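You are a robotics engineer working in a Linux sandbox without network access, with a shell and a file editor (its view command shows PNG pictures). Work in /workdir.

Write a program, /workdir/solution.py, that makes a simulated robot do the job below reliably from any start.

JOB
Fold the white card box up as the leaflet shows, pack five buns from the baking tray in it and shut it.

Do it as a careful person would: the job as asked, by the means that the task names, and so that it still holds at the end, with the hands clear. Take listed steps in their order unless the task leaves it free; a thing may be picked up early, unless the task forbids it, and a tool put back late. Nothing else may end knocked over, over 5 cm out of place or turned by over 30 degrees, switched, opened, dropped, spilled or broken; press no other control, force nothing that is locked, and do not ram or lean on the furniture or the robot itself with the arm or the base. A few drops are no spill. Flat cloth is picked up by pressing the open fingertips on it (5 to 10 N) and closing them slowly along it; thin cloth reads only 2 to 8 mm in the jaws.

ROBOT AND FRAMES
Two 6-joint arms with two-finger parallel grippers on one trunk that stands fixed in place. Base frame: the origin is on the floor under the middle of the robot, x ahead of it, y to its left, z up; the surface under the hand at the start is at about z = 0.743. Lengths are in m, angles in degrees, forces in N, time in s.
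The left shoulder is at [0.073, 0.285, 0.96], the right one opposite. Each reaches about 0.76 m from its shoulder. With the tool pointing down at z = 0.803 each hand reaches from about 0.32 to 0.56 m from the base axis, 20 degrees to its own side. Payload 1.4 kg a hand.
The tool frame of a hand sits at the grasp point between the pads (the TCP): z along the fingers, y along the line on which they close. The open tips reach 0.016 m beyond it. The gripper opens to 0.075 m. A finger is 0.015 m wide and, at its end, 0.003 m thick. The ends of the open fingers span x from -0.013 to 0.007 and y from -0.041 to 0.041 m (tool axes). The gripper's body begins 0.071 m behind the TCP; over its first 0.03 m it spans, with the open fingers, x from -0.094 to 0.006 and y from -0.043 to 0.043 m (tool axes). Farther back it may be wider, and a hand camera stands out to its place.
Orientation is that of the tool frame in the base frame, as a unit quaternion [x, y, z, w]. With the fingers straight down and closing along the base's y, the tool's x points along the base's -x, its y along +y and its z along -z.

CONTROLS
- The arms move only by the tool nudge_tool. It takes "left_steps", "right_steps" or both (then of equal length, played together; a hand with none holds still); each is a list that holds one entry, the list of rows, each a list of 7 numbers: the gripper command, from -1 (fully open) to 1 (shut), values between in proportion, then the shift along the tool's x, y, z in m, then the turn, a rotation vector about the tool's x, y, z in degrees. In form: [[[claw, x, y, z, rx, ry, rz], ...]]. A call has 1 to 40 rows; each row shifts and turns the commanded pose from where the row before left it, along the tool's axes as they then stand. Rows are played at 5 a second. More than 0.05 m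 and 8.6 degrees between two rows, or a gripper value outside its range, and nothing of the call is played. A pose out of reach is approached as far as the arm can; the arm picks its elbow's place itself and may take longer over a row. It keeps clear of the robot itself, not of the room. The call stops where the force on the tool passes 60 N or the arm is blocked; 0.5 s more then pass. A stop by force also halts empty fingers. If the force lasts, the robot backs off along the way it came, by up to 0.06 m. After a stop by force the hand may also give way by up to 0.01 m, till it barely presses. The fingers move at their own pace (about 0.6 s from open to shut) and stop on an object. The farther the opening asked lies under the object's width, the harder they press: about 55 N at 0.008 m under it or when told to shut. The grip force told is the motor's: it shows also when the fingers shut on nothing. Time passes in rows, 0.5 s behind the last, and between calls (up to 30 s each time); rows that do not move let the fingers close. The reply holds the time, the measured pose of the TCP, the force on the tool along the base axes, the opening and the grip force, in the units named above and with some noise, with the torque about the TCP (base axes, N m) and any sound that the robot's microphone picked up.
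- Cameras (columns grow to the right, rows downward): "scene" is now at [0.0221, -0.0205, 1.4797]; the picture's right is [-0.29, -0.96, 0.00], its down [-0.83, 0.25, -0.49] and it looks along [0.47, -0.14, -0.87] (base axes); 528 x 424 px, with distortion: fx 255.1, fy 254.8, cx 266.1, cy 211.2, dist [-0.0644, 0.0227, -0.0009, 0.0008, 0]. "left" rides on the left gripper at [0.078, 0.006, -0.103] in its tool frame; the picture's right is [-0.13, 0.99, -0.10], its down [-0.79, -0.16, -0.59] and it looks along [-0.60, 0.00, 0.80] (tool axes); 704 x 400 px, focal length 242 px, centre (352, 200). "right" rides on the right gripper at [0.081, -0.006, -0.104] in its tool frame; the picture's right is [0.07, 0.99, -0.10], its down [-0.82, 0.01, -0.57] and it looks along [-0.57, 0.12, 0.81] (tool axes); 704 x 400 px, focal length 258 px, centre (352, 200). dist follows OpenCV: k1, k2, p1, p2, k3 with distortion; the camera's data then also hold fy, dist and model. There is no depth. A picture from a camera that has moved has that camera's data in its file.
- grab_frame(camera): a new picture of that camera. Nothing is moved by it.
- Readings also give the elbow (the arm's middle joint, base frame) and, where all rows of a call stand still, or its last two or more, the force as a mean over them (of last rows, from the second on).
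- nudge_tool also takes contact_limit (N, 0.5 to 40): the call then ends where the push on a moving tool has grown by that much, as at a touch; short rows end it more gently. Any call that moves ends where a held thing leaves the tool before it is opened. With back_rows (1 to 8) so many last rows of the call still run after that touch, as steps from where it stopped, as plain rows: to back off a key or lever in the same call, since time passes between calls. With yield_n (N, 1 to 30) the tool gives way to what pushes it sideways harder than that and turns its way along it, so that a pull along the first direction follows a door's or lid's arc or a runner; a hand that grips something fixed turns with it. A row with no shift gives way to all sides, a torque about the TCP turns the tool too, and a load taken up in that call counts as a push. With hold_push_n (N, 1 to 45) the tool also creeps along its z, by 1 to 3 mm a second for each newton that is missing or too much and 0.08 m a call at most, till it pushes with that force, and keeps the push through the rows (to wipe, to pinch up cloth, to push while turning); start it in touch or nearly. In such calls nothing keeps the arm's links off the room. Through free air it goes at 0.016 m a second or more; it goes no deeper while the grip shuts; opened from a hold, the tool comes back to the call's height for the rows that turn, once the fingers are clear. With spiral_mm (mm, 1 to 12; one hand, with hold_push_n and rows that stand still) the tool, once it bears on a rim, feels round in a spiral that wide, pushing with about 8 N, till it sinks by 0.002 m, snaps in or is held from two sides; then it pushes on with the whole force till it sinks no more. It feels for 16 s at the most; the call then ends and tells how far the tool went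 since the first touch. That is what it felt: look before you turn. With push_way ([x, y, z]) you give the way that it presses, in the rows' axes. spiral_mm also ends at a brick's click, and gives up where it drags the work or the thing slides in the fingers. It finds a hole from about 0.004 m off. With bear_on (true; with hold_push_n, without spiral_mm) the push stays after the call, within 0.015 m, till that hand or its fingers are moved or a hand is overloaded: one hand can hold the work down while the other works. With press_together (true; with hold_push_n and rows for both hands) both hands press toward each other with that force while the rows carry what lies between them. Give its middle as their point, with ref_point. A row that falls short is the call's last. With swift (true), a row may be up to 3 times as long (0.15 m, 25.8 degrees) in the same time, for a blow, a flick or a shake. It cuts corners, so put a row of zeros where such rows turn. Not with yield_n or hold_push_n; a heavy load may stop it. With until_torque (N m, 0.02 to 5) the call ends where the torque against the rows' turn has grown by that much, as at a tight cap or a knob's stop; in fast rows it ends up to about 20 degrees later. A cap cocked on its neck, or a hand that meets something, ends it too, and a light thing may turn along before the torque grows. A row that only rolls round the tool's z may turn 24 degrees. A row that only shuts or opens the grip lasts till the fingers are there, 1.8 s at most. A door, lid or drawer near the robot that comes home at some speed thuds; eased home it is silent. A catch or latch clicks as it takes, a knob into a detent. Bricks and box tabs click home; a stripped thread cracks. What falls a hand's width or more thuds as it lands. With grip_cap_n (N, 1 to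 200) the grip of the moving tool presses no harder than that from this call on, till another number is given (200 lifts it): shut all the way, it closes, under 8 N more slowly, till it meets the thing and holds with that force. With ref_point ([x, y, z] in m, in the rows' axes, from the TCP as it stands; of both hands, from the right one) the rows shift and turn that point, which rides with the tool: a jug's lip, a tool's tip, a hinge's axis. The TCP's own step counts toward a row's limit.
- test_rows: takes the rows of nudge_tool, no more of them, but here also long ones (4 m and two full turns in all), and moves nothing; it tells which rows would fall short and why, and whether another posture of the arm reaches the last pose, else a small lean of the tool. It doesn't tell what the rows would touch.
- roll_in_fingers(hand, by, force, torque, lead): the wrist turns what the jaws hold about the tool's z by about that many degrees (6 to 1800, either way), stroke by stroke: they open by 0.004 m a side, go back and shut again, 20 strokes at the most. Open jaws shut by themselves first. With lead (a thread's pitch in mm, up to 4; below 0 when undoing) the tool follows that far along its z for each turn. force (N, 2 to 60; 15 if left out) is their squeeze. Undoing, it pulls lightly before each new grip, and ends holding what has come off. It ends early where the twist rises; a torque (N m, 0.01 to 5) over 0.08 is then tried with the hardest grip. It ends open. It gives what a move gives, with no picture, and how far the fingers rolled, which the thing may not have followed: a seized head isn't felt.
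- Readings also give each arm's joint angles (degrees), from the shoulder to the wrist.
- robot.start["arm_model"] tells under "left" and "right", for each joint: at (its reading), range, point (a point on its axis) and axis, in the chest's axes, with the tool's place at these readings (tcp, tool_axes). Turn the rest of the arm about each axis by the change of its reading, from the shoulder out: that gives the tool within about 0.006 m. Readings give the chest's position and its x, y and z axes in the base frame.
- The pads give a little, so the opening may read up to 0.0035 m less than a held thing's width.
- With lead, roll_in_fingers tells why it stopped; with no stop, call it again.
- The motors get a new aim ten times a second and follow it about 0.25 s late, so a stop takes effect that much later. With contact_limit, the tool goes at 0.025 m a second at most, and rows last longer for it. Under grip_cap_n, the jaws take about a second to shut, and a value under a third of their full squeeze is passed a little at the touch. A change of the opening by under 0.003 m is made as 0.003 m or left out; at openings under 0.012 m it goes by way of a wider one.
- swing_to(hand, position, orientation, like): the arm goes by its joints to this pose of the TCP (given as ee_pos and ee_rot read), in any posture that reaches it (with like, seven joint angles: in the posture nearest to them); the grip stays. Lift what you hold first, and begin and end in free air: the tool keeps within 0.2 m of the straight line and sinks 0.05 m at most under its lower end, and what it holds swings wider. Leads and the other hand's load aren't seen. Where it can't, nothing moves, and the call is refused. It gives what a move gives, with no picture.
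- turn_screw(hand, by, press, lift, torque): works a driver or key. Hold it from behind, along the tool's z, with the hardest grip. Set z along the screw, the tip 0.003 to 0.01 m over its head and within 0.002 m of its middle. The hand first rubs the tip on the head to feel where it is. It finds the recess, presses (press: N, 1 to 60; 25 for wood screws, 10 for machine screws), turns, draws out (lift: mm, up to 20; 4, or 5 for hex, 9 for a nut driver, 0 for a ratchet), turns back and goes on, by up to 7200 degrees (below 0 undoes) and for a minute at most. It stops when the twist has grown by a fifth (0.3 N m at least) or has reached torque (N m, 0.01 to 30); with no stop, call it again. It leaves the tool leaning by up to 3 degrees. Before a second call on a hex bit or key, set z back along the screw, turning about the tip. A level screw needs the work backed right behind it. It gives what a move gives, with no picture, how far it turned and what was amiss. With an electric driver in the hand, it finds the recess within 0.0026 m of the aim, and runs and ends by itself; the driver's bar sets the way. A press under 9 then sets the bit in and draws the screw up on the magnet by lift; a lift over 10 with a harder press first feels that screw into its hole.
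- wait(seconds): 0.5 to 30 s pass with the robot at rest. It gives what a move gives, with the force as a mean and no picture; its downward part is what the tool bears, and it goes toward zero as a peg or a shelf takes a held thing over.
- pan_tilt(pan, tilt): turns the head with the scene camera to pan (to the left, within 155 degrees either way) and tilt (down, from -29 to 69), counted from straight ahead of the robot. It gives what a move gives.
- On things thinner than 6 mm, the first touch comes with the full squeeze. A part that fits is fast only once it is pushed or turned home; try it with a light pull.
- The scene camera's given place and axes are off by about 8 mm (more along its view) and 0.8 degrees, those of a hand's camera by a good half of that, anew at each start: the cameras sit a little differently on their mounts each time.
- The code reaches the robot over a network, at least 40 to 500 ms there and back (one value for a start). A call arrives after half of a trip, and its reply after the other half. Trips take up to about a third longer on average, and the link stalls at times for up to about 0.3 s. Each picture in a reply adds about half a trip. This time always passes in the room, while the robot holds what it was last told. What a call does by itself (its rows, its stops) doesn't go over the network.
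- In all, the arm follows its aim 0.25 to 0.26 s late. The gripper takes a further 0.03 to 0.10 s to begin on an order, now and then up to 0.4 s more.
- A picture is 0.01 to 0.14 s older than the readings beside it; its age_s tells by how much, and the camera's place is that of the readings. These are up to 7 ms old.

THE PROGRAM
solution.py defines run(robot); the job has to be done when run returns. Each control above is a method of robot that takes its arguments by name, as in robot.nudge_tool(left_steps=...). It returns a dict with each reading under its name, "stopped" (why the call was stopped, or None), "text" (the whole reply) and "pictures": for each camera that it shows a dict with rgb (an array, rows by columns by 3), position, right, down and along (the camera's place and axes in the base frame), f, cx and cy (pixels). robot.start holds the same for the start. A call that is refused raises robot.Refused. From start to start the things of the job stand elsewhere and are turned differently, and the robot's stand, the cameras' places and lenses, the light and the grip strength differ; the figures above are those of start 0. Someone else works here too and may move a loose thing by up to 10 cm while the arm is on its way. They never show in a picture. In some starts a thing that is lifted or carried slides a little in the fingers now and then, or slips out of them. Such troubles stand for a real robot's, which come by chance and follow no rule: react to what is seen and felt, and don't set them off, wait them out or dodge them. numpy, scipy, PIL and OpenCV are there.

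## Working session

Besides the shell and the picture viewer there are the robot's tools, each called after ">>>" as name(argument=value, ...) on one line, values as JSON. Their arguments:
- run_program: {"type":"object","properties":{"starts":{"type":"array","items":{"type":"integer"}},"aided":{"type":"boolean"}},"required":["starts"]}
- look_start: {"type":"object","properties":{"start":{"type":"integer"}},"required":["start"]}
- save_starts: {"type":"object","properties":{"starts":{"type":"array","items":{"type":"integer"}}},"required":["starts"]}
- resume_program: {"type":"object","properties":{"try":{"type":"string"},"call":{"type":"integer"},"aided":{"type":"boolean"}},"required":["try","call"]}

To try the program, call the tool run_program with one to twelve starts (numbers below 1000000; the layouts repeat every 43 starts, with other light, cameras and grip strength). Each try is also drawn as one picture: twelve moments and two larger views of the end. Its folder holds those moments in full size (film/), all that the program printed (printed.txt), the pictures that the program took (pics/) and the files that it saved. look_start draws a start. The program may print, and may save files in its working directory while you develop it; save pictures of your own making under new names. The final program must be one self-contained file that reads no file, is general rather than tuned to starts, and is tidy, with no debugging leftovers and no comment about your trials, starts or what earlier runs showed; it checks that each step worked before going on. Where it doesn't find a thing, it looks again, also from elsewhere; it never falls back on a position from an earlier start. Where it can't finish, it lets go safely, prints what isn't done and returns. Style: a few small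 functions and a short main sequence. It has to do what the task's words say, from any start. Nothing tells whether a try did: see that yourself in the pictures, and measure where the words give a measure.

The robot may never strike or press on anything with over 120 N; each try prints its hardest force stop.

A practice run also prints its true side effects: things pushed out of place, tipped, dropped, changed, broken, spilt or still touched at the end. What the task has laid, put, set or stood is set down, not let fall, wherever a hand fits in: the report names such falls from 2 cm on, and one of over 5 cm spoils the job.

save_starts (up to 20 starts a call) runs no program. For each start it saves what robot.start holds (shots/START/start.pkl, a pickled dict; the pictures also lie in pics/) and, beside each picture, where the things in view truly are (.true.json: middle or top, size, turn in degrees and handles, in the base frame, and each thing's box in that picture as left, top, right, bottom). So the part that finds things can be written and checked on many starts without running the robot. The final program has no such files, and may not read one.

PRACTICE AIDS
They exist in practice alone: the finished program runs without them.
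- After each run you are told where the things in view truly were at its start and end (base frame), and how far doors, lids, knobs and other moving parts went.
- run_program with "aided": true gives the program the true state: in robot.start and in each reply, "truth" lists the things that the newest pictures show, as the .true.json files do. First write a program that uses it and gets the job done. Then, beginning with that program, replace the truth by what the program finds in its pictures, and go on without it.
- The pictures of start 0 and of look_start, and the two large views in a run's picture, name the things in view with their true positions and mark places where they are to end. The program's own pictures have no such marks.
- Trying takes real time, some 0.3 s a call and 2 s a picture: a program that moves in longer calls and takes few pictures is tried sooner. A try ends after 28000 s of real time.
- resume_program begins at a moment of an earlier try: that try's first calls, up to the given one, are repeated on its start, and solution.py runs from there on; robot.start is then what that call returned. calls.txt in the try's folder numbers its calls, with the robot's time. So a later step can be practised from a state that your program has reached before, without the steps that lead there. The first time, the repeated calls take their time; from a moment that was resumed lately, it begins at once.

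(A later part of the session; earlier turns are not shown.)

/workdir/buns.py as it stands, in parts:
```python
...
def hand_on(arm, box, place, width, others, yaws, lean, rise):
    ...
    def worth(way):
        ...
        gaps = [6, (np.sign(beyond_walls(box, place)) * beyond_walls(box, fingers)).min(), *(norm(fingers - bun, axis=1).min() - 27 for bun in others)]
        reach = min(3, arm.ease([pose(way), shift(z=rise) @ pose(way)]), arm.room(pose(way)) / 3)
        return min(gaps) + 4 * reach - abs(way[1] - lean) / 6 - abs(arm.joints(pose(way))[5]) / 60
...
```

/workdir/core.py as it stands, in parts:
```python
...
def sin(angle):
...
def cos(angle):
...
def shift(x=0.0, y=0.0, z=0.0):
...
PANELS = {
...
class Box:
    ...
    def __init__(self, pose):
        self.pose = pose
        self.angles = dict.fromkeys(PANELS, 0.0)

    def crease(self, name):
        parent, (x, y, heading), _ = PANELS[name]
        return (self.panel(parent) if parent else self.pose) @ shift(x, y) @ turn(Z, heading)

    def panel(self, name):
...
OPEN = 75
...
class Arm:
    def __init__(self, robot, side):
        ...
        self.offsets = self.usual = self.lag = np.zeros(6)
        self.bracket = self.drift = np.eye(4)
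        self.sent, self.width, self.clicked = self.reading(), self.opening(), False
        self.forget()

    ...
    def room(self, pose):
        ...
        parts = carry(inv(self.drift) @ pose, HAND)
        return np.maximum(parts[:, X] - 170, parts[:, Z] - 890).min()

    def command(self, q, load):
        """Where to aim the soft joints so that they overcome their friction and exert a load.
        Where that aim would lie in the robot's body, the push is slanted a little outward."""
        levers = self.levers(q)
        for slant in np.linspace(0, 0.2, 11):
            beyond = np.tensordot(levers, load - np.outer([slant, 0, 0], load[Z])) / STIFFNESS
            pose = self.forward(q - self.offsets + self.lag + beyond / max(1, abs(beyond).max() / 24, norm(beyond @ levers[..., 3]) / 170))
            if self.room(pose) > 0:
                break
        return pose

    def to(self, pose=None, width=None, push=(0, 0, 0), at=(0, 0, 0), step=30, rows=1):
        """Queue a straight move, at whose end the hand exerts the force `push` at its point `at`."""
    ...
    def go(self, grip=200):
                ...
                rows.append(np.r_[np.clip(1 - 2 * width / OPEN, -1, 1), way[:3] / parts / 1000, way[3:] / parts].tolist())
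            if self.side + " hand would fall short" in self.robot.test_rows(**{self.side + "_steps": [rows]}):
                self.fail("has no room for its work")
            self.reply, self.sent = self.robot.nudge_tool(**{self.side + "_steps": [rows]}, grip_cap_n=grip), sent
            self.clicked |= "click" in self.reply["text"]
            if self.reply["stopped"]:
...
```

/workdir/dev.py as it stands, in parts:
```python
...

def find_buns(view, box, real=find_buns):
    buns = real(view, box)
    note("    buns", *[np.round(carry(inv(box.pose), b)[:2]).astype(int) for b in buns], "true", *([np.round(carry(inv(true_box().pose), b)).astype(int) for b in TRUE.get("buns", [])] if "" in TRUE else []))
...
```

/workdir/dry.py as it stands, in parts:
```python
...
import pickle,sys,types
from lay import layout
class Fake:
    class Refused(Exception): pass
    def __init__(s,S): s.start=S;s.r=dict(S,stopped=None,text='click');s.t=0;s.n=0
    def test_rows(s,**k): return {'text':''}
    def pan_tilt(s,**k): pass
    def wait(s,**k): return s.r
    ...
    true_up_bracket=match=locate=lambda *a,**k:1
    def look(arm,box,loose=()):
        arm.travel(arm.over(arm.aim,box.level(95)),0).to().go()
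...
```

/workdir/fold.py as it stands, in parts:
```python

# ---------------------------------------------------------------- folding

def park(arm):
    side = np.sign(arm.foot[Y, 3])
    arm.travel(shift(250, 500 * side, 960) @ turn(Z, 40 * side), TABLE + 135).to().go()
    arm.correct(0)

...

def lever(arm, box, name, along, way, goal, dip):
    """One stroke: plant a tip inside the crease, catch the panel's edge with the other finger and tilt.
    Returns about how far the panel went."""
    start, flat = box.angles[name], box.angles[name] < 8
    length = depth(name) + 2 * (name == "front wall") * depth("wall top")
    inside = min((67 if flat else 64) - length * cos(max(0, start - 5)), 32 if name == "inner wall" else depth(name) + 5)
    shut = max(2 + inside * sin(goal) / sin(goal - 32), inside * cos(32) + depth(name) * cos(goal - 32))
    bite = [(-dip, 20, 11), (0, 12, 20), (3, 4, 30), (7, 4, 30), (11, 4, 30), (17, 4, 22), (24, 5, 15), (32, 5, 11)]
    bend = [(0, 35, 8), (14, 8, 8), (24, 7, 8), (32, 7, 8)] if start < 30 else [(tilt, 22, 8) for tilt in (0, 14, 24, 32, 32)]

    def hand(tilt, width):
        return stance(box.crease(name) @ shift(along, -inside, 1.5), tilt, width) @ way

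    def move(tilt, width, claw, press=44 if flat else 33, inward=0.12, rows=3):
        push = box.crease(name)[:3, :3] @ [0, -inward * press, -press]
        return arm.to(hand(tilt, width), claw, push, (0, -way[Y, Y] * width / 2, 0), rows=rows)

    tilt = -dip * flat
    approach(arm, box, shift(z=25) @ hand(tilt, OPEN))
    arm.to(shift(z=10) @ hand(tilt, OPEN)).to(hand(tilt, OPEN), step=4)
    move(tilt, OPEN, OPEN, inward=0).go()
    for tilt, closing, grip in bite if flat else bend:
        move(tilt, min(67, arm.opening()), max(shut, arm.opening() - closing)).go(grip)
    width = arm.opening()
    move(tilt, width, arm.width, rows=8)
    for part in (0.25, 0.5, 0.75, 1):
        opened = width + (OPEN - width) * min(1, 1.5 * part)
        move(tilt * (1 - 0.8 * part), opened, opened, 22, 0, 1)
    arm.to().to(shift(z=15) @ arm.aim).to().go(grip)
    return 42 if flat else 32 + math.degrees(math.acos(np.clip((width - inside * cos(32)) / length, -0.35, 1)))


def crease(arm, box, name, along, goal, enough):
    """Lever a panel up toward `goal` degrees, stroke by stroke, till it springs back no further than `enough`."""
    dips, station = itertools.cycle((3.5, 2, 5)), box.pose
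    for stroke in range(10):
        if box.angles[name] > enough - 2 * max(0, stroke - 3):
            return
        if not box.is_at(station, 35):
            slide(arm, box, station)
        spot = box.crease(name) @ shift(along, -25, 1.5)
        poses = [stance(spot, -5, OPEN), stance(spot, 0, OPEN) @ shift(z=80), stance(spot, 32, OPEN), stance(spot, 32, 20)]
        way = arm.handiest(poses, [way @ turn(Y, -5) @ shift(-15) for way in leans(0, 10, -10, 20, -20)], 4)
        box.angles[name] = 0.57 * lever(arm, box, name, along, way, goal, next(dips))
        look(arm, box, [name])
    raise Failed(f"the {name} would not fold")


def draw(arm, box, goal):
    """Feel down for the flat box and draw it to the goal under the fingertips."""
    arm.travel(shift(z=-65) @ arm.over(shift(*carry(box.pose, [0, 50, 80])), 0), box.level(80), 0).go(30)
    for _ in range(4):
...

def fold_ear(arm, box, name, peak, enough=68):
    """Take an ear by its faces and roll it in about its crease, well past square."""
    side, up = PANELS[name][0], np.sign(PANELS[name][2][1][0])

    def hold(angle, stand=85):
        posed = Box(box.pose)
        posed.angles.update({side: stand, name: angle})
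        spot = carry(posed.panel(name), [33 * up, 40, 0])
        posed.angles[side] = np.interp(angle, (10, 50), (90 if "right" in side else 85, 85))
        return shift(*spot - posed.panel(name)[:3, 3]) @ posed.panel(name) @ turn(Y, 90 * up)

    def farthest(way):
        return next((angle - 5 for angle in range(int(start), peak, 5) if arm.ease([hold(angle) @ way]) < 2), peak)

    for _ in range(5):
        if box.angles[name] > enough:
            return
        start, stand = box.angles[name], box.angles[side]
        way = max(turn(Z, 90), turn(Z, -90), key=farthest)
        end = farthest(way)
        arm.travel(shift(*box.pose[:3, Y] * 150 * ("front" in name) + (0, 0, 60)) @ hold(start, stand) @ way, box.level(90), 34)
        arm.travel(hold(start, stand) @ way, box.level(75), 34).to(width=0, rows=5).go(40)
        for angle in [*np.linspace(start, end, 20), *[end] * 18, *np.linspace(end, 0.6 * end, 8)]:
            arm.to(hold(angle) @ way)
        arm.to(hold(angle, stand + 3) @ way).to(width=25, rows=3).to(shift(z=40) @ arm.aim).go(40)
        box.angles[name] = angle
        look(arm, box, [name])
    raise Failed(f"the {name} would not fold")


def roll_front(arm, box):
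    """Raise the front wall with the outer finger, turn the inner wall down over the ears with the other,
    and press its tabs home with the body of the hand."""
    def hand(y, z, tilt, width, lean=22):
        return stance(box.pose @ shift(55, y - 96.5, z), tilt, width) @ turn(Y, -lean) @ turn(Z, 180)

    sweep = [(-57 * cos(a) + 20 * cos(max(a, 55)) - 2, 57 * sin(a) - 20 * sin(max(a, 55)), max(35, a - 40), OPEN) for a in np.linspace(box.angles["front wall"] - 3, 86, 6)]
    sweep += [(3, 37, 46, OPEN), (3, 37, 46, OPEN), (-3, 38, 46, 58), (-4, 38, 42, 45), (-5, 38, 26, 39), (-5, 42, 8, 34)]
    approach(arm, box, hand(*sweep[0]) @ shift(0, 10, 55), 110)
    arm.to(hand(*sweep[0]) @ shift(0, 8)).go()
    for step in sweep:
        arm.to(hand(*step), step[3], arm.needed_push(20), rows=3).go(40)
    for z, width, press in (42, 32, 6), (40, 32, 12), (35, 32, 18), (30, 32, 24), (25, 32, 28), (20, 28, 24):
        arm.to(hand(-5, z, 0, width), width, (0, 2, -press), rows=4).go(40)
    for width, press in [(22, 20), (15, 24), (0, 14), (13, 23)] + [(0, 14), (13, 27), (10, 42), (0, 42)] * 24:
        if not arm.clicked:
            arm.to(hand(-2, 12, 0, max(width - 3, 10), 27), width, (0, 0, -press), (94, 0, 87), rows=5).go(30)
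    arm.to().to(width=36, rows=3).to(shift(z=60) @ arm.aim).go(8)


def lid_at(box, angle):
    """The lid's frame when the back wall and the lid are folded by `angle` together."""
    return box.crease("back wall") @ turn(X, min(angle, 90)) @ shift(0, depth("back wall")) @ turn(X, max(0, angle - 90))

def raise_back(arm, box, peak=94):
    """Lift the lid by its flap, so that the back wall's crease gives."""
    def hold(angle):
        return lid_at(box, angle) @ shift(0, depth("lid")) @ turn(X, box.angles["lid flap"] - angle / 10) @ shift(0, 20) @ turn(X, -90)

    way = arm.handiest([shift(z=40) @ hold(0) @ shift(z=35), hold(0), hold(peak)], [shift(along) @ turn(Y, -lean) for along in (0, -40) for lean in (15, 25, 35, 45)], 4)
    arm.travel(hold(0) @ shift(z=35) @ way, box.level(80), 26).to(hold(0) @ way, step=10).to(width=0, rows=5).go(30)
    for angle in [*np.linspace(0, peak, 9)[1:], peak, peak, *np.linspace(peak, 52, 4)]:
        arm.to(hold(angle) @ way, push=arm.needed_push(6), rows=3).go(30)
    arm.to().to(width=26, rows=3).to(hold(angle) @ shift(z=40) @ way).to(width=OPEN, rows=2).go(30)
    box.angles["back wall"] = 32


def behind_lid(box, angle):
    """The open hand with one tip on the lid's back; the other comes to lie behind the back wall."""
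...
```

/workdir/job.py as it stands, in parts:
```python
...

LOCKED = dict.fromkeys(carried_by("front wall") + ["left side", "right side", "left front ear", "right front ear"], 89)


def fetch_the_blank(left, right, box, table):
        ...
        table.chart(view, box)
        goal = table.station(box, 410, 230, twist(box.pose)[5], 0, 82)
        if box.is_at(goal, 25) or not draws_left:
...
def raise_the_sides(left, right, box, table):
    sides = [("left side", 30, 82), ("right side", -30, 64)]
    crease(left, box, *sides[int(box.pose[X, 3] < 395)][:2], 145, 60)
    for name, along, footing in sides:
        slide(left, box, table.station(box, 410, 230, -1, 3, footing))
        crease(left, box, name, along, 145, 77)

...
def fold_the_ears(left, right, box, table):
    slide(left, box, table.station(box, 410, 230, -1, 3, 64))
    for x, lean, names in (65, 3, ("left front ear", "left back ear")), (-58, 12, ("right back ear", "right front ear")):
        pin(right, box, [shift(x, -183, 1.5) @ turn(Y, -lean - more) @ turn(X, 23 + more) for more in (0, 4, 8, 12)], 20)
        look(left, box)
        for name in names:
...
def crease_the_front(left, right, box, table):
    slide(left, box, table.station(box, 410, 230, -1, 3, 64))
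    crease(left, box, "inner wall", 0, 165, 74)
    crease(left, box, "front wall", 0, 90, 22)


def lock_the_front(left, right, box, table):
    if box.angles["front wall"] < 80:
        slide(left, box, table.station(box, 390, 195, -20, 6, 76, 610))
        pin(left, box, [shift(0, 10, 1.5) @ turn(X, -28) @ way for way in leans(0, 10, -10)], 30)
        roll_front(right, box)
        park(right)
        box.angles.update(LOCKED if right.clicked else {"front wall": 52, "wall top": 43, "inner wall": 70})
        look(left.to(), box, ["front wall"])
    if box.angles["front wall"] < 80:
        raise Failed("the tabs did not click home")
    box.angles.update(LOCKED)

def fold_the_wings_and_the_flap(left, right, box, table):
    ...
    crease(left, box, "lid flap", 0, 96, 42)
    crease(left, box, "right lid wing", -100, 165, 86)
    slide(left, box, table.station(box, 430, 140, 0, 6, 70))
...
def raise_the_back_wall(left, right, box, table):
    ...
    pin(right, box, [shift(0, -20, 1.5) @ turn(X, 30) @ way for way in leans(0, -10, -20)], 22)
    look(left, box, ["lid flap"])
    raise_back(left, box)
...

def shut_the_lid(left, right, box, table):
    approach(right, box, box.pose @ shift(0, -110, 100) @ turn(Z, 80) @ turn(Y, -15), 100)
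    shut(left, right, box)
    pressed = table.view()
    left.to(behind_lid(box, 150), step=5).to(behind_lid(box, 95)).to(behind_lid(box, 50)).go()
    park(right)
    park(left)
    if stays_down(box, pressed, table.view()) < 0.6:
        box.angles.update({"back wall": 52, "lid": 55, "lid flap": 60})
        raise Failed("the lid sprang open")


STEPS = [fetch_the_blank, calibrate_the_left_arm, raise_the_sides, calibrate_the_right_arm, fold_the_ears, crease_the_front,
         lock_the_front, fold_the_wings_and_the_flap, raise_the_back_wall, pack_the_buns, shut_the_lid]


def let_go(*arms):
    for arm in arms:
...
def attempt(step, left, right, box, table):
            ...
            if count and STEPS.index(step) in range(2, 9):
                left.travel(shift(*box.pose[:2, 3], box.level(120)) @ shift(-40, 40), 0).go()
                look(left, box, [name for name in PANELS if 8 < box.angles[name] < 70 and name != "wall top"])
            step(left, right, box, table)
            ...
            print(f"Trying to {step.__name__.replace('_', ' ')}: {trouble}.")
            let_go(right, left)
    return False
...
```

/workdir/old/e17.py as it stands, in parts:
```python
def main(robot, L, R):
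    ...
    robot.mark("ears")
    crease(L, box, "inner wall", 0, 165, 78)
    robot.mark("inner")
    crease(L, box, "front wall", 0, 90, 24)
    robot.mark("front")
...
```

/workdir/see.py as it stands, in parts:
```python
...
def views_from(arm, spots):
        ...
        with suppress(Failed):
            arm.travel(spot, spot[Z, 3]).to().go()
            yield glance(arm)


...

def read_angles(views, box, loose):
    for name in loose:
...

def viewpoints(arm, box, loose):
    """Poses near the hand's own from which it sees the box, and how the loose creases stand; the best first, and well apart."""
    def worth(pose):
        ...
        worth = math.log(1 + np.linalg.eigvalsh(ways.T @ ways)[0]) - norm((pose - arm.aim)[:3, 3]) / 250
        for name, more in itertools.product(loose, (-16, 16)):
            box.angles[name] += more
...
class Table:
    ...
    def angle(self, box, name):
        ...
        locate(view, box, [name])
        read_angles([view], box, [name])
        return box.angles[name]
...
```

```bash
cd /workdir && ./nt.sh 088_start18 545 629 150 | cut -c1-130; echo; ./nt.sh 088_start10 575 630 150 | cut -c1-130
```

```text
 approach 0.67 pose err [-1.7 9.7 -3.1 0.5] LB 90/86
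549 716s r [56 -115 24] err [1 1 3 0 0 0] w 75.0/75 | fw22 wt2 iw85
551 718s r [55 -112 24] err [0 -2 -2 -1 0 0] w 75.0/75 | fw24 iw86
553 719s r [54 -106 31] err [-1 -2 -6 -1 1 0] w 75.0/75 | fw28
555 720s r [54 -102 38] err [-1 -7 -9 -2 1 0] w 75.0/75 | fw38 iw81
557 722s r [54 -94 46] err [-1 -8 -7 -2 1 -1] w 75.0/75 | fw48
559 723s r [54 -86 51] err [-1 -8 -6 -2 1 0] w 75.0/75 F[-5 -9 1] g0 | fw59
561 724s r [57 -87 51] err [2 -12 -13 -3 1 -1] w 75.0/75 | fw56
563 726s r [56 -73 57] err [1 -6 -7 -2 1 -1] w 75.0/75 F[-2 -7 0] g0 | Ls78 Rs77 RF89 fw88
565 727s r [56 -72 58] err [1 -5 -6 -2 0 0] w 75.0/75 F[0 -6 -3] g0 | RF91 fw89 iw80
567 728s r [56 -75 62] err [1 4 3 0 0 1] w 58.3/58 | 443 174 751 -14 Ls77 RF97 fw92 iw79
569 730s r [56 -77 60] err [1 7 7 1 -1 1] w 44.2/45 | 443 175 751 -14 RF103 fw93
571 732s r [56 -76 58] err [1 8 12 1 -1 1] w 39.6/39 F[-4 -6 -1] g1 | 443 175 751 -13 RF99 fw92
573 733s r [56 -77 58] err [1 8 14 1 -1 1] w 33.7/34 F[-5 -8 1] g0 | RF102 fw93 wt2 iw82
575 734s r [55 -78 54] err [0 8 12 2 -1 0] w 33.4/32 F[-2 -5 8] g0 | Ls79 Rs79 fw92 wt3 iw88
577 736s r [55 -78 51] err [0 7 11 2 0 0] w 33.7/32 F[-3 -5 14] g1 | wt5
579 738s r [54 -80 48] err [-1 6 13 1 0 0] w 33.7/32 F[0 -2 20] g0 | Ls80 Rs80 wt6 iw90
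581 739s r [52 -84 38] err [-3 1 8 0 0 0] w 33.7/32 F[-2 -5 27] g0 | Ls81 Rs81 wt7 iw92
583 741s r [52 -85 36] err [-3 0 11 0 0 0] w 33.7/32 F[-2 -3 29] g1 | Ls82 Rs82 RF101 iw95
585 742s r [52 -86 34] err [-3 1 14 0 0 0] w 30.8/28 F[-2 -3 28] g17 | Ls83 Rs83 RF98 fw91 iw107
587 744s r [45 -83 9] err [-10 6 -3 3 9 0] w 21.3/22 | 443 178 751 -13 Ls88 Rs88 LF90 RF90 fw90 wt39 iw124 stopped in row 4 (right
589 745s r [53 -89 22] err [-2 0 10 0 0 0] w 20.9/22 F[0 1 24] g2 | 444 177 751 -14 Ls87 Rs87 wt36 iw119
591 747s r [53 -87 27] err [-2 5 15 1 0 0] w 14.7/15 | 444 179 751 -14 wt42 iw123 stopped in row 4 (right hand): the held thing le
593 748s r [54 -92 21] err [-1 1 9 0 0 0] w 14.5/15 F[-4 -2 27] g4 | 444 178 751 -14 wt44 iw122
595 750s r [54 -92 24] err [-1 2 12 0 -1 0] w 8.1/0 F[-1 2 18] g42 | 444 179 752 -13 Ls88 Rs88 fw91 wt58
597 752s r [54 -92 21] err [-1 2 9 0 -1 0] w 12.8/13 F[-2 0 26] g2 | 444 179 751 -13 fw90 wt60 iw112
599 754s r [55 -90 24] err [0 3 12 1 -1 0] w 8.6/0 F[-1 2 18] g36 | 444 180 752 -13 wt66 iw114
601 755s r [54 -94 14] err [-1 0 2 0 -1 0] w 12.8/13 F[-1 1 28] g2 | 444 180 751 -13 fw89 wt71 iw102
603 757s r [54 -95 13] err [-1 -1 1 -1 -1 0] w 11.0/10 F[0 2 36] g14 | fw90 wt69 iw106
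605 759s r [54 -96 13] err [-1 -2 1 -1 -1 0] w 8.8/0 F[0 2 36] g26 | 444 180 752 -13 wt72 iw109
607 761s r [55 -90 23] err [0 3 11 1 -1 0] w 8.8/0 F[1 3 18] g27 |
609 762s r [54 -93 15] err [-1 0 3 0 -1 0] w 12.8/13 F[0 1 29] g0 | 443 180 751 -12 wt70 iw108
611 764s r [54 -95 13] err [-1 -2 1 0 -1 0] w 10.1/10 F[0 1 37] g3 |
613 766s r [54 -96 13] err [-1 -2 1 0 -1 0] w 8.8/0 F[0 0 36] g27 | 444 180 752 -12 wt72
615 768s r [55 -90 23] err [0 3 11 1 -1 1] w 8.8/0 F[-2 -1 18] g27 | 444 180 751 -12
617 770s r [55 -93 15] err [0 0 3 0 -1 0] w 12.8/13 F[1 3 28] g0 | 443 179 751 -12 Ls89 Rs89 wt82 iw98 heard: click, click
619 772s r [54 -97 65] err [-1 -3 -7 -1 0 0] w 35.9/36 | 442 172 751 -12 wt81
625 787s l [-56 -10 93] err [-1 -1 -2 0 0 0] w 74.4/75 | 442 171 751 -12
 look 0.69 pose err [-0.6 2.2 -3.1 0.6] LB 90/86 
## 6 lock_the_front call 629 box 442 171 751 -12 Ls89 Rs89 LF90 RF90 LB86 RB86 fw90 wt81 iw98

580 728s r [54 -104 35] err [-1 -3 -5 -1 0 0] w 74.5/75 | fw28
582 729s r [54 -100 42] err [-1 -7 -7 -2 0 -1] w 74.8/75 | fw36
584 731s r [54 -95 47] err [-1 -9 -7 -2 0 -1] w 74.8/75 | fw43
586 732s r [54 -84 56] err [-1 -6 -1 -1 0 -1] w 74.8/75 F[-3 -6 0] g1 | fw57
588 733s r [55 -78 63] err [0 -3 -1 -1 0 0] w 74.8/75 | Rs78 RF84 fw69
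590 735s r [54 -67 66] err [-1 1 2 0 0 0] w 74.8/75 F[-2 -5 1] g1 | Rs77 RF89 fw87 iw80
592 736s r [54 -65 66] err [-1 2 2 0 0 0] w 74.8/75 | fw89 iw79
594 737s r [56 -75 62] err [1 5 3 1 0 0] w 58.0/58 | RF88 fw86 iw78
596 739s r [55 -78 58] err [0 6 5 2 0 1] w 45.1/45 | iw77
598 740s r [55 -76 55] err [0 8 9 2 -1 1] w 39.1/39 | RF89 fw87
600 742s r [57 -73 57] err [2 12 13 3 -1 0] w 34.0/34 F[-6 -8 4] g0 | Ls75 RF100 fw92
602 743s r [53 -69 56] err [-2 17 14 4 0 1] w 30.9/32 F[1 2 7] g0 | Ls76 RF108 fw94 wt2 iw79
604 744s r [53 -69 54] err [-2 16 14 4 0 1] w 30.9/32 F[1 3 15] g0 | Ls77 RF107 iw81
606 746s r [52 -71 52] err [-3 15 17 3 0 1] w 30.9/32 F[-2 -2 22] g0 | wt3 iw82
608 748s r [51 -75 44] err [-4 11 14 2 0 1] w 31.1/32 F[1 1 27] g0 |
610 749s r [51 -75 43] err [-4 11 18 2 0 1] w 31.1/32 F[-2 -3 32] g1 |
612 751s r [53 -76 43] err [-2 11 23 2 -1 1] w 28.3/28 F[-2 -1 30] g1 | wt4 iw81
614 752s r [56 -76 52] err [1 13 40 1 -11 1] w 23.1/22 F[-7 1 23] g8 | Ls78 Rs78 RF108 wt5 iw82
616 754s r [56 -81 51] err [1 11 39 1 -11 -1] w 15.3/15 F[-8 0 25] g2 | RF107 iw83
618 756s r [57 -86 54] err [2 8 42 1 -11 0] w 0.0/0 F[-7 3 18] g30 | fw93 wt6
620 758s r [57 -83 51] err [2 10 39 0 -11 1] w 12.6/13 F[-8 -1 26] g0 | 373 234 738 -10 RF95 fw91 wt4 iw86
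622 759s r [58 -87 54] err [3 7 42 0 -11 0] w 0.0/0 F[-7 2 18] g24 | RF94 wt6
624 761s r [57 -86 46] err [2 8 34 -1 -11 1] w 13.0/13 F[-7 2 28] g0 | Ls79 RF91 wt4 iw89
626 763s r [57 -88 44] err [2 5 32 -1 -11 0] w 10.5/10 F[-9 1 37] g3 | Rs79
628 765s r [57 -93 44] err [2 1 32 -2 -11 0] w 0.0/0 F[-7 1 37] g41 | Ls80 RF92 wt7 iw88
630 767s r [59 -88 54] err [4 6 42 0 -11 0] w 0.0/0 F[-7 3 18] g41 | wt6 iw89
```

```bash
cd /workdir && cat > e1.py <<'E'
from ed import *
# ---- core
sub('core.py','''        self.pose = pose
        self.angles = dict.fromkeys(PANELS, 0.0)
''','''        self.pose = pose
        self.angles = dict.fromkeys(PANELS, 0.0)
        self.loose = {}  # the creases worked since they were last seen, with the angles that they had then

    def expect(self, name, angle):
        self.angles[name] = max(angle, self.loose.setdefault(name, self.angles[name]))
''')
sub('core.py','''        self.bracket = self.drift = np.eye(4)
''','''        self.bracket = self.drift = np.eye(4)
        self.body = 170  # how far ahead the robot's body is taken to reach
''')
sub('core.py','parts[:, X] - 170,','parts[:, X] - self.body,')
put('core.py','command','''
    def command(self, q, load):
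        """Where to aim the soft joints so that they overcome their friction and exert a load.
        Where that aim would lie in the robot's body, the push is slanted a little outward, and then lessened."""
        levers = self.levers(q)
        for give in np.linspace(0, 2, 21):
            beyond = min(1, 2 - give) * np.tensordot(levers, load - np.outer([min(1, give) / 5, 0, 0], load[Z])) / STIFFNESS
            pose = self.forward(q - self.offsets + self.lag + beyond / max(1, abs(beyond).max() / 24, norm(beyond @ levers[..., 3]) / 170))
            if self.room(pose) > 0:
                break
        return pose
''')
sub('core.py','''            if self.side + " hand would fall short" in self.robot.test_rows(**{self.side + "_steps": [rows]}):
                self.fail("has no room for its work")
''','''            verdict = self.robot.test_rows(**{self.side + "_steps": [rows]})["text"]
            if self.side + " hand would fall short" in verdict:
                self.body += 12 * ("robot's body" in verdict and self.body < 200)
                self.fail("has no room for its work")
''')
sub('core.py','"click" in self.reply["text"]','"click" in verdict + self.reply["text"]')
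# ---- see
sub('see.py','''            arm.travel(spot, spot[Z, 3]).to().go()
            yield''','''            arm.travel(spot, spot[Z, 3]).to().go()
            arm.correct(0)
            yield''')
put('see.py','read_angles','''
def read_angles(views, box):
    loose, box.loose = box.loose, {}
    for name, before in loose.items():
        expected = box.angles[name]
        angles = [angle for angle in range(-2, 102, 2) if min(before - 2, expected - 18) <= angle <= expected + 18]
        box.angles[name] = max(angles, key=lambda angle: support(views, box, name, angle, expected))
    return match(views, box, 2, loose=loose)
''')
sub('see.py','def viewpoints(arm, box, loose):','def viewpoints(arm, box):')
sub('see.py','itertools.product(loose, (-16, 16))','itertools.product(box.loose, (-16, 16))')
put('see.py','look','''
def look(arm, box):
    """Bring the box's pose up to date and, from two places, the angles of the loose creases."""
    views = []
    for view in views_from(arm, viewpoints(arm, box)):
        if locate(view, box, box.loose):
            views.append(view)
        if len(views) > bool(box.loose):
            share = read_angles(views, box)
            arm.correct(view.play / 2)
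            return share
    raise Failed("the box is not to be seen")
''')
sub('see.py','read_angles([view], box, [name])','read_angles([view], box)')
# ---- fold
put('fold.py','lever','''
def lever(arm, box, name, along, way, goal, dip):
    """One stroke: plant a tip inside the crease, catch the panel's edge with the other finger and tilt."""
    start, flat, rim = box.angles[name], box.angles[name] < 8, 2 * (name == "front wall") * depth("wall top")
    inside = min((67 if flat else 64) - (depth(name) + rim) * cos(max(0, start - 5)), 32 if name == "inner wall" else depth(name) + 5)
    shut = max(2 + inside * sin(goal) / sin(goal - 32), inside * cos(32) + depth(name) * cos(goal - 32))
    bite = [(-dip, 20, 11), (0, 12, 20), (3, 4, 30), (7, 4, 30), (11, 4, 30), (17, 4, 22), (24, 5, 15), (32, 5, 11)]
    bend = [(0, 35, 8), (14, 8, 8), (24, 7, 8), (32, 7, 8)] if start < 30 else [(tilt, 22, 8) for tilt in (0, 14, 24, 32, 32)]

    def hand(tilt, width):
        return stance(box.crease(name) @ shift(along, -inside, 1.5), tilt, width) @ way

    def move(tilt, width, claw, press=44 if flat else 33, inward=0.12, rows=3):
        push = box.crease(name)[:3, :3] @ [0, -inward * press, -press]
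        return arm.to(hand(tilt, width), claw, push, (0, -way[Y, Y] * width / 2, 0), rows=rows)

    tilt = -dip * flat
    approach(arm, box, shift(*box.crease(name)[:3, :3] @ [0, rim, 25]) @ hand(tilt, OPEN))
    box.expect(name, 15 * flat)
    arm.to(shift(z=10) @ hand(tilt, OPEN)).to(hand(tilt, OPEN), step=4)
    move(tilt, OPEN, OPEN, inward=0).go()
    for tilt, closing, grip in bite if flat else bend:
        move(tilt, min(67, arm.opening()), max(shut, arm.opening() - closing)).go(grip)
        width = arm.opening()
        if norm((arm.pose() - arm.aim)[:2, 3]) > 30:
            arm.fail("skidded")
        if not flat:
            peak = tilt + math.degrees(math.acos(np.clip((width - inside * cos(tilt)) / (depth(name) + rim), -0.35, 1)))
            box.expect(name, 0.83 * peak - 31)
    move(tilt, width, arm.width, rows=8)
    for part in (0.25, 0.5, 0.75, 1):
        opened = width + (OPEN - width) * min(1, 1.5 * part)
        move(tilt * (1 - 0.8 * part), opened, opened, 22, 0, 1)
    arm.to().go(grip)
''')
put('fold.py','crease','''
def crease(arm, box, name, along, goal, enough):
    """Lever a panel up toward `goal` degrees, stroke by stroke, till it springs back no further than about `enough`."""
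    station = box.pose
    for dip in (2.5, 1.5, 4, 2, 5, 1) * 3:
        if box.angles[name] > enough:
            return
        enough -= 2 * (box.angles[name] > enough - 12)
        if not box.is_at(station, 35):
            slide(arm, box, station)
        spot = box.crease(name) @ shift(along, -25, 1.5)
        poses = [stance(spot, -5, OPEN), stance(spot, 0, OPEN) @ shift(z=80), stance(spot, 32, OPEN), stance(spot, 32, 20)]
        way = arm.handiest(poses, [way @ turn(Y, -5) @ shift(-15) for way in leans(0, 10, -10, 20, -20)], 4)
        with suppress(Failed):
            lever(arm, box, name, along, way, goal, dip)
        arm.to(width=OPEN, rows=2).to(shift(z=15) @ arm.aim).to().go()
        look(arm, box)
    raise Failed(f"the {name} would not fold")
''')
put('fold.py','fold_ear','''
def fold_ear(arm, box, name, peak, enough=68):
    """Take an ear by its faces and roll it in about its crease, well past square."""
    side, up = PANELS[name][0], np.sign(PANELS[name][2][1][0])

    def hold(angle, stand=87):
        posed = Box(box.pose)
        posed.angles.update({side: stand, name: angle})
        return posed.panel(name) @ shift(33 * up, 40) @ turn(Y, 90 * up)

    def farthest(way):
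        return next((angle - 5 for angle in range(int(start), peak, 5) if arm.ease([hold(angle) @ way]) < 2), peak)

    for _ in range(5):
        if box.angles[name] > enough:
            return
        start, stand = box.angles[name], box.angles[side]
        way = max(turn(Z, 90), turn(Z, -90), key=farthest)
        end = farthest(way)
        arm.travel(shift(*box.pose[:3, Y] * 150 * ("front" in name) + (0, 0, 60)) @ hold(start, stand) @ way, box.level(90), 34)
        arm.travel(hold(start, stand) @ way, box.level(75), 34).to(width=0, rows=5).go(40)
        box.expect(name, 0.6 * end)
        for angle in [*np.linspace(start, end, 20), *[end] * 18, *np.linspace(end, 0.6 * end, 8)]:
            arm.to(hold(angle) @ way)
        arm.to().to(width=25, rows=3).to(shift(z=40) @ arm.aim).go(40)
        look(arm, box)
    raise Failed(f"the {name} would not fold")
''')
put('fold.py','roll_front','''
def roll_front(arm, box):
    """Raise the front wall with the outer finger and turn the inner wall down over the ears with the other.
    Then squeeze the two together, ease the grip, and press the tabs home with the body of the hand."""
    def hand(y, z, tilt, width, lean=22):
        return stance(box.pose @ shift(55, y - 96.5, z), tilt, width) @ turn(Y, -lean) @ turn(Z, 180)

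    sweep = [(-57 * cos(a) + 20 * cos(max(a, 55)) - 2, 57 * sin(a) - 20 * sin(max(a, 55)), max(35, a - 40), OPEN) for a in np.linspace(box.angles["front wall"] - 3, 86, 6)]
    sweep += [(3, 37, 46, OPEN), (3, 37, 46, OPEN), (-3, 38, 46, 58), (-4, 38, 42, 45), (-5, 38, 26, 39), (-5, 42, 8, 34)]
    sweep += [(-5, z, 0, 32) for z in (42, 39, 36, 32, 28, 25)] + [(-5, 20, 0, 28)]
    presses = [(22, 20, 30), (15, 24, 30)] + [(0, 14, 30), (0, 14, 3), (0, 30, 3), (0, 44, 3), (0, 44, 1), (13, 27, 30)] * 8
    approach(arm, box, hand(*sweep[0]) @ shift(0, 10, 55), 110)
    arm.to(hand(*sweep[0]) @ shift(0, 8)).go()
    for step in sweep:
        with suppress(Failed):
            arm.to(hand(*step), step[3], arm.needed_push(20 if step[2] else 27), rows=3).go(40)
    for width, press, grip in itertools.takewhile(lambda _: not arm.clicked, presses):
        with suppress(Failed):
            arm.to(hand(-2, 12, 0, max(width - 3, 10), 27), width, (0, 0, -press), (94, 0, 87), rows=5).go(grip)
    box.angles.update(LOCKED if arm.clicked else {"front wall": 53, "wall top": 30, "inner wall": 72})
    arm.to().to(width=36, rows=3).to(shift(z=70) @ arm.aim).to(shift(y=-70) @ arm.aim).go(8)
''')
sub('fold.py','''# ---------------------------------------------------------------- folding

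''','''# ---------------------------------------------------------------- folding

LOCKED = dict.fromkeys(carried_by("front wall") + ["left side", "right side", "left front ear", "right front ear"], 89)


''')
put('fold.py','raise_back','''
def raise_back(arm, box, peak=94):
    """Lift the lid by its flap, so that the back wall's crease gives."""
    def hold(angle):
        return lid_at(box, angle) @ shift(0, depth("lid")) @ turn(X, box.angles["lid flap"] - angle / 10) @ shift(0, 20) @ turn(X, -90)

    start, ways = box.angles["back wall"], [shift(along) @ turn(Y, -lean) for along in (0, -40) for lean in (15, 25, 35, 45)]
    way = arm.handiest([shift(z=40) @ hold(start) @ shift(z=35), hold(start), hold(peak)], ways, 4)
    arm.travel(hold(start) @ shift(z=35) @ way, box.level(80 + 4 * start), 26).to(hold(start) @ way, step=10).to(width=0, rows=5).go(30)
    box.expect("back wall", 32)
    for angle in [*np.linspace(start, peak, 9)[1:], peak, peak, *np.linspace(peak, 52, 4)]:
        arm.to(hold(angle) @ way, push=arm.needed_push(6), rows=3).go(30)
    arm.to().to(width=26, rows=3).to(hold(angle) @ shift(z=40) @ way).to(width=OPEN, rows=2).go(30)
''')
sub('buns.py','arm.room(pose(way)) / 3)','arm.room(pose(way)) / 8)')
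# ---- job
sub('job.py','''LOCKED = dict.fromkeys(carried_by("front wall") + ["left side", "right side", "left front ear", "right front ear"], 89)
''','''BENCH = 405, 275  # where the left hand reaches all the walls and ears
''')
s=open('job.py').read().replace('box, 410, 230,','box, *BENCH,');open('job.py','w').write(s)
sub('job.py','[:2], 145, 60)','[:2], 157, 60)')
sub('job.py','along, 145, 77)','along, 157, 83)')
sub('job.py','''(65, 3, ("left front ear", "left back ear")), (-58, 12, ("right back ear", "right front ear")):
        pin(right, box, [shift(x, -183, 1.5) @ turn(Y, -lean - more) @ turn(X, 23 + more) for more in (0, 4, 8, 12)], 20)''',
'''(70, 3, ("left front ear", "left back ear")), (-35, 12, ("right back ear", "right front ear")):
        pin(right, box, [shift(x, -187, 1.5) @ turn(Y, -lean - more) @ turn(X, 36 + more / 2) for more in (0, 4, 8, 12, 16)], 20)''')
sub('job.py','0, 165, 74)','0, 165, 78)')
sub('job.py','0, 90, 22)','0, 90, 24)')
put('job.py','lock_the_front','''
def lock_the_front(left, right, box, table):
    if not right.clicked:
        slide(left, box, table.station(box, 390, 195, -20, 6, 76, 610))
        pin(left, box, [shift(0, 10, 1.5) @ turn(X, -28) @ way for way in leans(0, 10, -10)], 30)
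        roll_front(right, box)
        park(right)
        look(left.to(), box)
    if not right.clicked:
        raise Failed("the tabs did not click home")
''')
s=open('job.py').read().replace('165, 86)','165, 89)');open('job.py','w').write(s)
sub('job.py','look(left, box, ["lid flap"])','look(left, box)')
put('job.py','let_go','''
def let_go(left, right):
    for arm in right, left:
        arm.forget()
        with suppress(Failed):
            arm.to(width=min(OPEN, arm.opening() + 20), rows=5).go()
            arm.to(arm.over(arm.aim, arm.aim[Z, 3] + 50), step=10).go()
    for arm in right, left, right:
        with suppress(Failed):
            park(arm)
''')
sub('job.py','let_go(right, left)','let_go(left, right)')
sub('job.py','''shift(-40, 40), 0).go()
                look(left, box, [name for name in PANELS if 8 < box.angles[name] < 70 and name != "wall top"])''','''shift(-40, 40), box.level(190)).go()
                look(left, box)''')
sub('dev.py','''def find_buns(view, box, real=find_buns):
    buns = real(view, box)''','''def find_buns(view, box, *a, real=find_buns):
    buns = real(view, box, *a)''')
sub('dry.py','''    def look(arm,box,loose=()):''','''    def look(arm,box):
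        loose,box.loose=box.loose,{}''')
E
python3 e1.py && for r in 088_start0 088_start28 088_start8 088_start9; do python3 strokes.py $r | grep -o '([-0-9]*)' | tr -d '()' | sort -n | awk '{a[NR]=$1} END{print a[1],a[2],a[3],a[4],a[5],a[6],a[7],a[8],"...",a[NR-4],a[NR-3],a[NR-2],a[NR-1],a[NR]}'; done; cat t41.py | head -50
```

```text
-20 -19 -18 -18 -18 -17 -16 -13 ... 10 11 11 11 11
-81 -70 -62 -49 -33 -18 -18 -15 ... 8 9 9 11 11
-18 -18 -15 -14 -14 -13 -12 -12 ... 9 9 10 10 12
-19 -19 -17 -16 -14 -14 -14 -13 ... 10 12 12 12 14
exec(open('t34.py').read().split("if __name__")[0]) if 0 else None
src=open('t34.py').read();exec(src[:src.rindex("if __name__")])
L,R,box=arms('088_start8',352)
for a in L,R: a.rebase(inv(a.drift));a.offsets=a.usual=np.zeros(6)
S=np.array([(0,0,0,4),(10,0,40,24),(30,42,100,22),(30,-42,100,22),(70,0,105,26),(-80,0,122,28),(-40,0,135,22),(44,0,140,36),(44,0,183,36)],float)
def spheres(arm,p):
    q=arm.joints(p)
    elbow = arm.foot @ turn(Z, -q[0]) @ shift(20) @ turn(Y, q[1]) @ shift(z=UPPER_ARM)
    wrist = elbow @ turn(Y, q[2] - ELBOW_CRANK) @ shift(z=FOREARM)
    e,w=elbow[:3,3],wrist[:3,3]
    return np.r_[np.c_[carry(p,S[:,:3]),S[:,3]],[[*(w+(e-w)*t),34] for t in (0,.25,.5,1)]]
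def sweep(name,stand,out=40):
    side, up = PANELS[name][0], np.sign(PANELS[name][2][1][0])
    def hold(angle):
        posed = Box(box.pose);posed.angles.update({side: stand, name: angle})
        return posed.panel(name)@shift(33*up,out) @ turn(Y, 90 * up)
    P=[hold(a) for a in range(0,150,10)]
    way=max(turn(Z,90),turn(Z,-90),key=lambda w:L.ease([p@w for p in P]))
    P=[p@way for p in P];P+=[shift(z=40)@P[0],shift(z=40)@P[8]]
    return np.concatenate([spheres(L,p) for p in P]),L.ease(P[:-2])
def gap(A,B): return (norm(A[:,None,:3]-B[None,:,:3],axis=2)-A[:,None,3]-B[None,:,3]).min()
if __name__=='__main__':
  for y in 230,290:
    box.pose=shift(410,y,743)@turn(Z,-1)
    for name,p in ('right front ear',shift(-58,-183,1.5)@turn(Y,-12)@turn(X,23)),('left front ear',shift(65,-183,1.5)@turn(Y,-3)@turn(X,23)):
        A,e=sweep(name,85);A2,e2=sweep(name,89)
        print(y,name,round(e,1),round(e2,1),'gap',round(gap(A,spheres(R,box.pose@p))),round(gap(A2,spheres(R,box.pose@p))),round(R.ease([box.pose@p]),1))
  for name,xs in ('right front ear',(-70,-55,-40,-20,0,70)),('left front ear',(40,70)):
    A,e=sweep(name,89)
    for x in xs:
      res=[]
      for lean,tilt,yaw in itertools.product(range(-20,51,5),range(10,66,5),range(-60,181,15)):
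        p=box.pose@shift(x,-187,1.5)@turn(Y,-lean)@turn(X,tilt)@turn(Z,yaw)
        B=spheres(R,p);low=(B[2:,2]-B[2:,3]).min()-743
        if low>38 and R.ease([p,shift(z=70)@p])>4 and R.room(p)>15: res.append((round(gap(A,B)),lean,tilt,yaw,round(low)))
      print(name,x,sorted(res)[::-1][:3],[r for r in sorted(res)[::-1] if cos(r[1])*cos(r[2])>cos(41)][:2])
```

```bash
cd /workdir && cat > e2.py <<'E'
from ed import *
put('job.py','shut_the_lid','''
def shut_the_lid(left, right, box, table):
    lookout = shift(0, -110, 100) @ turn(Z, 80) @ turn(Y, -15)
    approach(right, box, box.pose @ lookout, 100)
    shut(left, right, box)
    pressed = table.view()
    park(left.to(behind_lid(box, 150), step=5).to(behind_lid(box, 95)).to(behind_lid(box, 50)))
    if stays_down(box, pressed, table.view()) < 0.6:
        box.angles.update({"back wall": 52, "lid": 55, "lid flap": 60})
        raise Failed("the lid sprang open")
    box.angles.update(dict.fromkeys(carried_by("back wall"), 90))
    box.loose = {"left lid wing": 0, "right lid wing": 0}
    look(right.travel(box.pose @ lookout, box.level(100)), box)
    park(right)
    if min(box.angles.values()) < 50:
        raise Failed("a wing of the lid is outside")
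''')
E
python3 e2.py && time python3 dry.py 0 8 14 27; python3 lay.py | head -50
```

```text
Trying to raise the sides: the left side would not fold.
Trying to raise the sides: the left side would not fold.
Trying to raise the sides: the left side would not fold.
Trying to raise the sides: the left side would not fold.
Not done: raise the sides, calibrate the right arm, fold the ears, crease the front, lock the front, fold the wings and the flap, raise the back wall, pack the buns, shut the lid
0 813 421; Trying to raise the sides: the left side would not fold.
Trying to raise the sides: the left side would not fold.
Trying to raise the sides: the left side would not fold.
Trying to raise the sides: the left side would not fold.
Not done: raise the sides, calibrate the right arm, fold the ears, crease the front, lock the front, fold the wings and the flap, raise the back wall, pack the buns, shut the lid
8 813 421; Trying to raise the sides: the left side would not fold.
Trying to raise the sides: the left side would not fold.
Trying to raise the sides: the left side would not fold.
Trying to raise the sides: the left side would not fold.
Not done: raise the sides, calibrate the right arm, fold the ears, crease the front, lock the front, fold the wings and the flap, raise the back wall, pack the buns, shut the lid
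14 809 421; Trying to raise the sides: the left side would not fold.
Trying to raise the sides: the left side would not fold.
Trying to raise the sides: the left side would not fold.
Trying to raise the sides: the left side would not fold.
Not done: raise the sides, calibrate the right arm, fold the ears, crease the front, lock the front, fold the wings and the flap, raise the back wall, pack the buns, shut the lid
27 817 421; 0 5 b 449,38,-4 t 371,-322,125 g 76 r 204 419 48 50 25 | 1 5 b 439,219,-8 t 429,-183,-9 g 69 r 315 469 48 50 25
2 5 b 338,261,18 t 378,-99,137 g 71 r 264 458 51 53 24 | 3 5 b 416,176,-8 t 468,-168,68 g 75 r 335 513 52 54 25
4 5 b 434,125,23 t 446,-297,-153 g 64 r 332 462 46 48 26 | 5 5 b 449,182,-11 t 482,-221,39 g 76 r 359 497 52 55 26
6 5 b 484,91,15 t 413,-283,-157 g 75 r 289 420 51 54 25 | 7 5 b 414,245,-1 t 461,-153,-12 g 76 r 354 513 52 55 26
8 5 b 441,195,11 t 467,-178,107 g 71 r 338 520 50 53 27 | 9 5 b 345,60,8 t 320,-260,81 g 83 r 176 360 51 54 27
10 5 b 420,288,-35 t 405,-91,0 g 78 r 321 488 53 56 25 | 11 5 b 469,291,7 t - g 63 r 363 552 48 51 27
12 5 b 513,114,1 t 459,-329,-104 g 71 r 293 513 53 56 27 | 13 5 b 370,163,-11 t 420,-190,107 g 76 r 284 476 54 56 28
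14 5 b 291,188,-2 t 335,-219,157 g 66 r 189 389 49 52 26 | 15 5 b 338,195,2 t 383,-169,-68 g 67 r 265 447 48 51 24
16 5 b 357,246,-9 t 386,-93,-86 g 68 r 287 493 48 50 25 | 17 5 b 428,292,-8 t - g 76 r 334 471 49 51 25
18 5 b 494,40,-24 t - g 69 r 453 538 53 56 25 | 19 5 b 448,194,-9 t 441,-152,-60 g 70 r 311 507 47 50 26
20 5 b 273,279,8 t 427,-92,-9 g 67 r 343 524 49 51 25 | 21 5 b 466,193,-29 t 430,-175,-124 g 71 r 311 494 51 54 26
22 5 b 502,280,21 t 458,-120,-115 g 64 r 353 508 47 50 28 | 23 5 b 410,100,1 t 438,-225,-89 g 78 r 288 469 46 48 27
24 5 b 464,272,21 t 443,-153,93 g 70 r 307 515 48 50 27 | 25 5 b 469,213,12 t - g 71 r 363 531 48 50 27
26 5 b 402,148,-10 t - g 72 r 367 535 49 52 26 | 27 5 b 477,-10,2 t 525,-350,4 g 78 r 409 530 47 50 28
28 5 b 538,150,36 t - g 68 r 441 641 53 56 24 | 29 5 b 449,125,10 t 438,-223,-174 g 71 r 334 425 48 51 25
30 5 b 473,163,-16 t - g 73 r 371 527 53 55 25 | 31 5 b 452,213,9 t 460,-134,74 g 66 r 349 521 52 54 25
32 5 b 443,144,1 t 399,-237,105 g 65 r 275 425 46 49 28 | 33 5 b 280,274,4 t 394,-105,-90 g 65 r 300 472 49 52 25
34 5 b 360,313,30 t 439,-156,110 g 64 r 337 493 49 52 26 | 35 5 b 476,144,-10 t 551,-214,-57 g 74 r 409 602 48 50 25
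36 5 b 425,320,9 t - g 76 r 362 566 50 53 27 | 37 5 b 503,263,18 t 598,-149,42 g 73 r 507 641 48 50 25
38 5 b 452,233,16 t 382,-166,165 g 82 r 278 432 52 55 27 | 39 5 b 382,194,2 t - g 74 r 286 463 53 56 28
40 5 b 422,95,20 t 533,-212,94 g 79 r 378 556 53 56 27 | 41 5 b 299,170,0 t 375,-180,91 g 78 r 243 435 47 50 26
42 5 b 447,217,-6 t 458,-102,-94 g 65 r 368 531 51 53 28 | 
real	0m9.783s
user	0m9.921s
sys	0m0.055s
```

```bash
cd /workdir && python3 - <<'E'
s=open('dry.py').read()
s=s.replace("import lay\nexec(''.join(open(f+'.py').read() for f in 'core see fold buns job'.split()))","import lay\nexec(''.join(open(f+'.py').read() for f in 'core see fold buns job'.split()).replace('3]) > 30:','3]) > 3000:'))\n_f=Arm.fail\ndef _g(a,why):\n    import traceback;print('  fail',why,[f.name for f in traceback.extract_stack()][3:-1]);_f(a,why)\nArm.fail=_g")
open('dry.py','w').write(s)
s=open('dev.py').read()
s+='''

def _fail(arm, why, real=Arm.fail):
    note("  ?? fail", arm.side, why, [f.name for f in traceback.extract_stack()][-5:-1])
    real(arm, why)


Arm.fail = _fail
'''
open('dev.py','w').write(s)
E
time python3 dry.py 0 8 14 27
```

```text
Trying to shut the lid: a wing of the lid is outside.
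Trying to shut the lid: a wing of the lid is outside.
Trying to shut the lid: a wing of the lid is outside.
Trying to shut the lid: a wing of the lid is outside.
Not done: shut the lid
0 1244 551; Trying to shut the lid: a wing of the lid is outside.
Trying to shut the lid: a wing of the lid is outside.
Trying to shut the lid: a wing of the lid is outside.
Trying to shut the lid: a wing of the lid is outside.
Not done: shut the lid
8 1237 551; Trying to shut the lid: a wing of the lid is outside.
Trying to shut the lid: a wing of the lid is outside.
Trying to shut the lid: a wing of the lid is outside.
Trying to shut the lid: a wing of the lid is outside.
Not done: shut the lid
14 1240 551; Trying to shut the lid: a wing of the lid is outside.
Trying to shut the lid: a wing of the lid is outside.
Trying to shut the lid: a wing of the lid is outside.
Trying to shut the lid: a wing of the lid is outside.
Not done: shut the lid
27 1240 551; 
real	0m18.978s
user	0m19.083s
sys	0m0.074s
```

```bash
cd /workdir && python3 - <<'E'
from ed import *
sub('job.py','if min(box.angles.values()) < 50:','if min(box.angles["left lid wing"], box.angles["right lid wing"]) < 50:')
E
python3 dry.py 0 8 && python3 mk.py
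```

```text
0 975 391; 8 970 391; 
```

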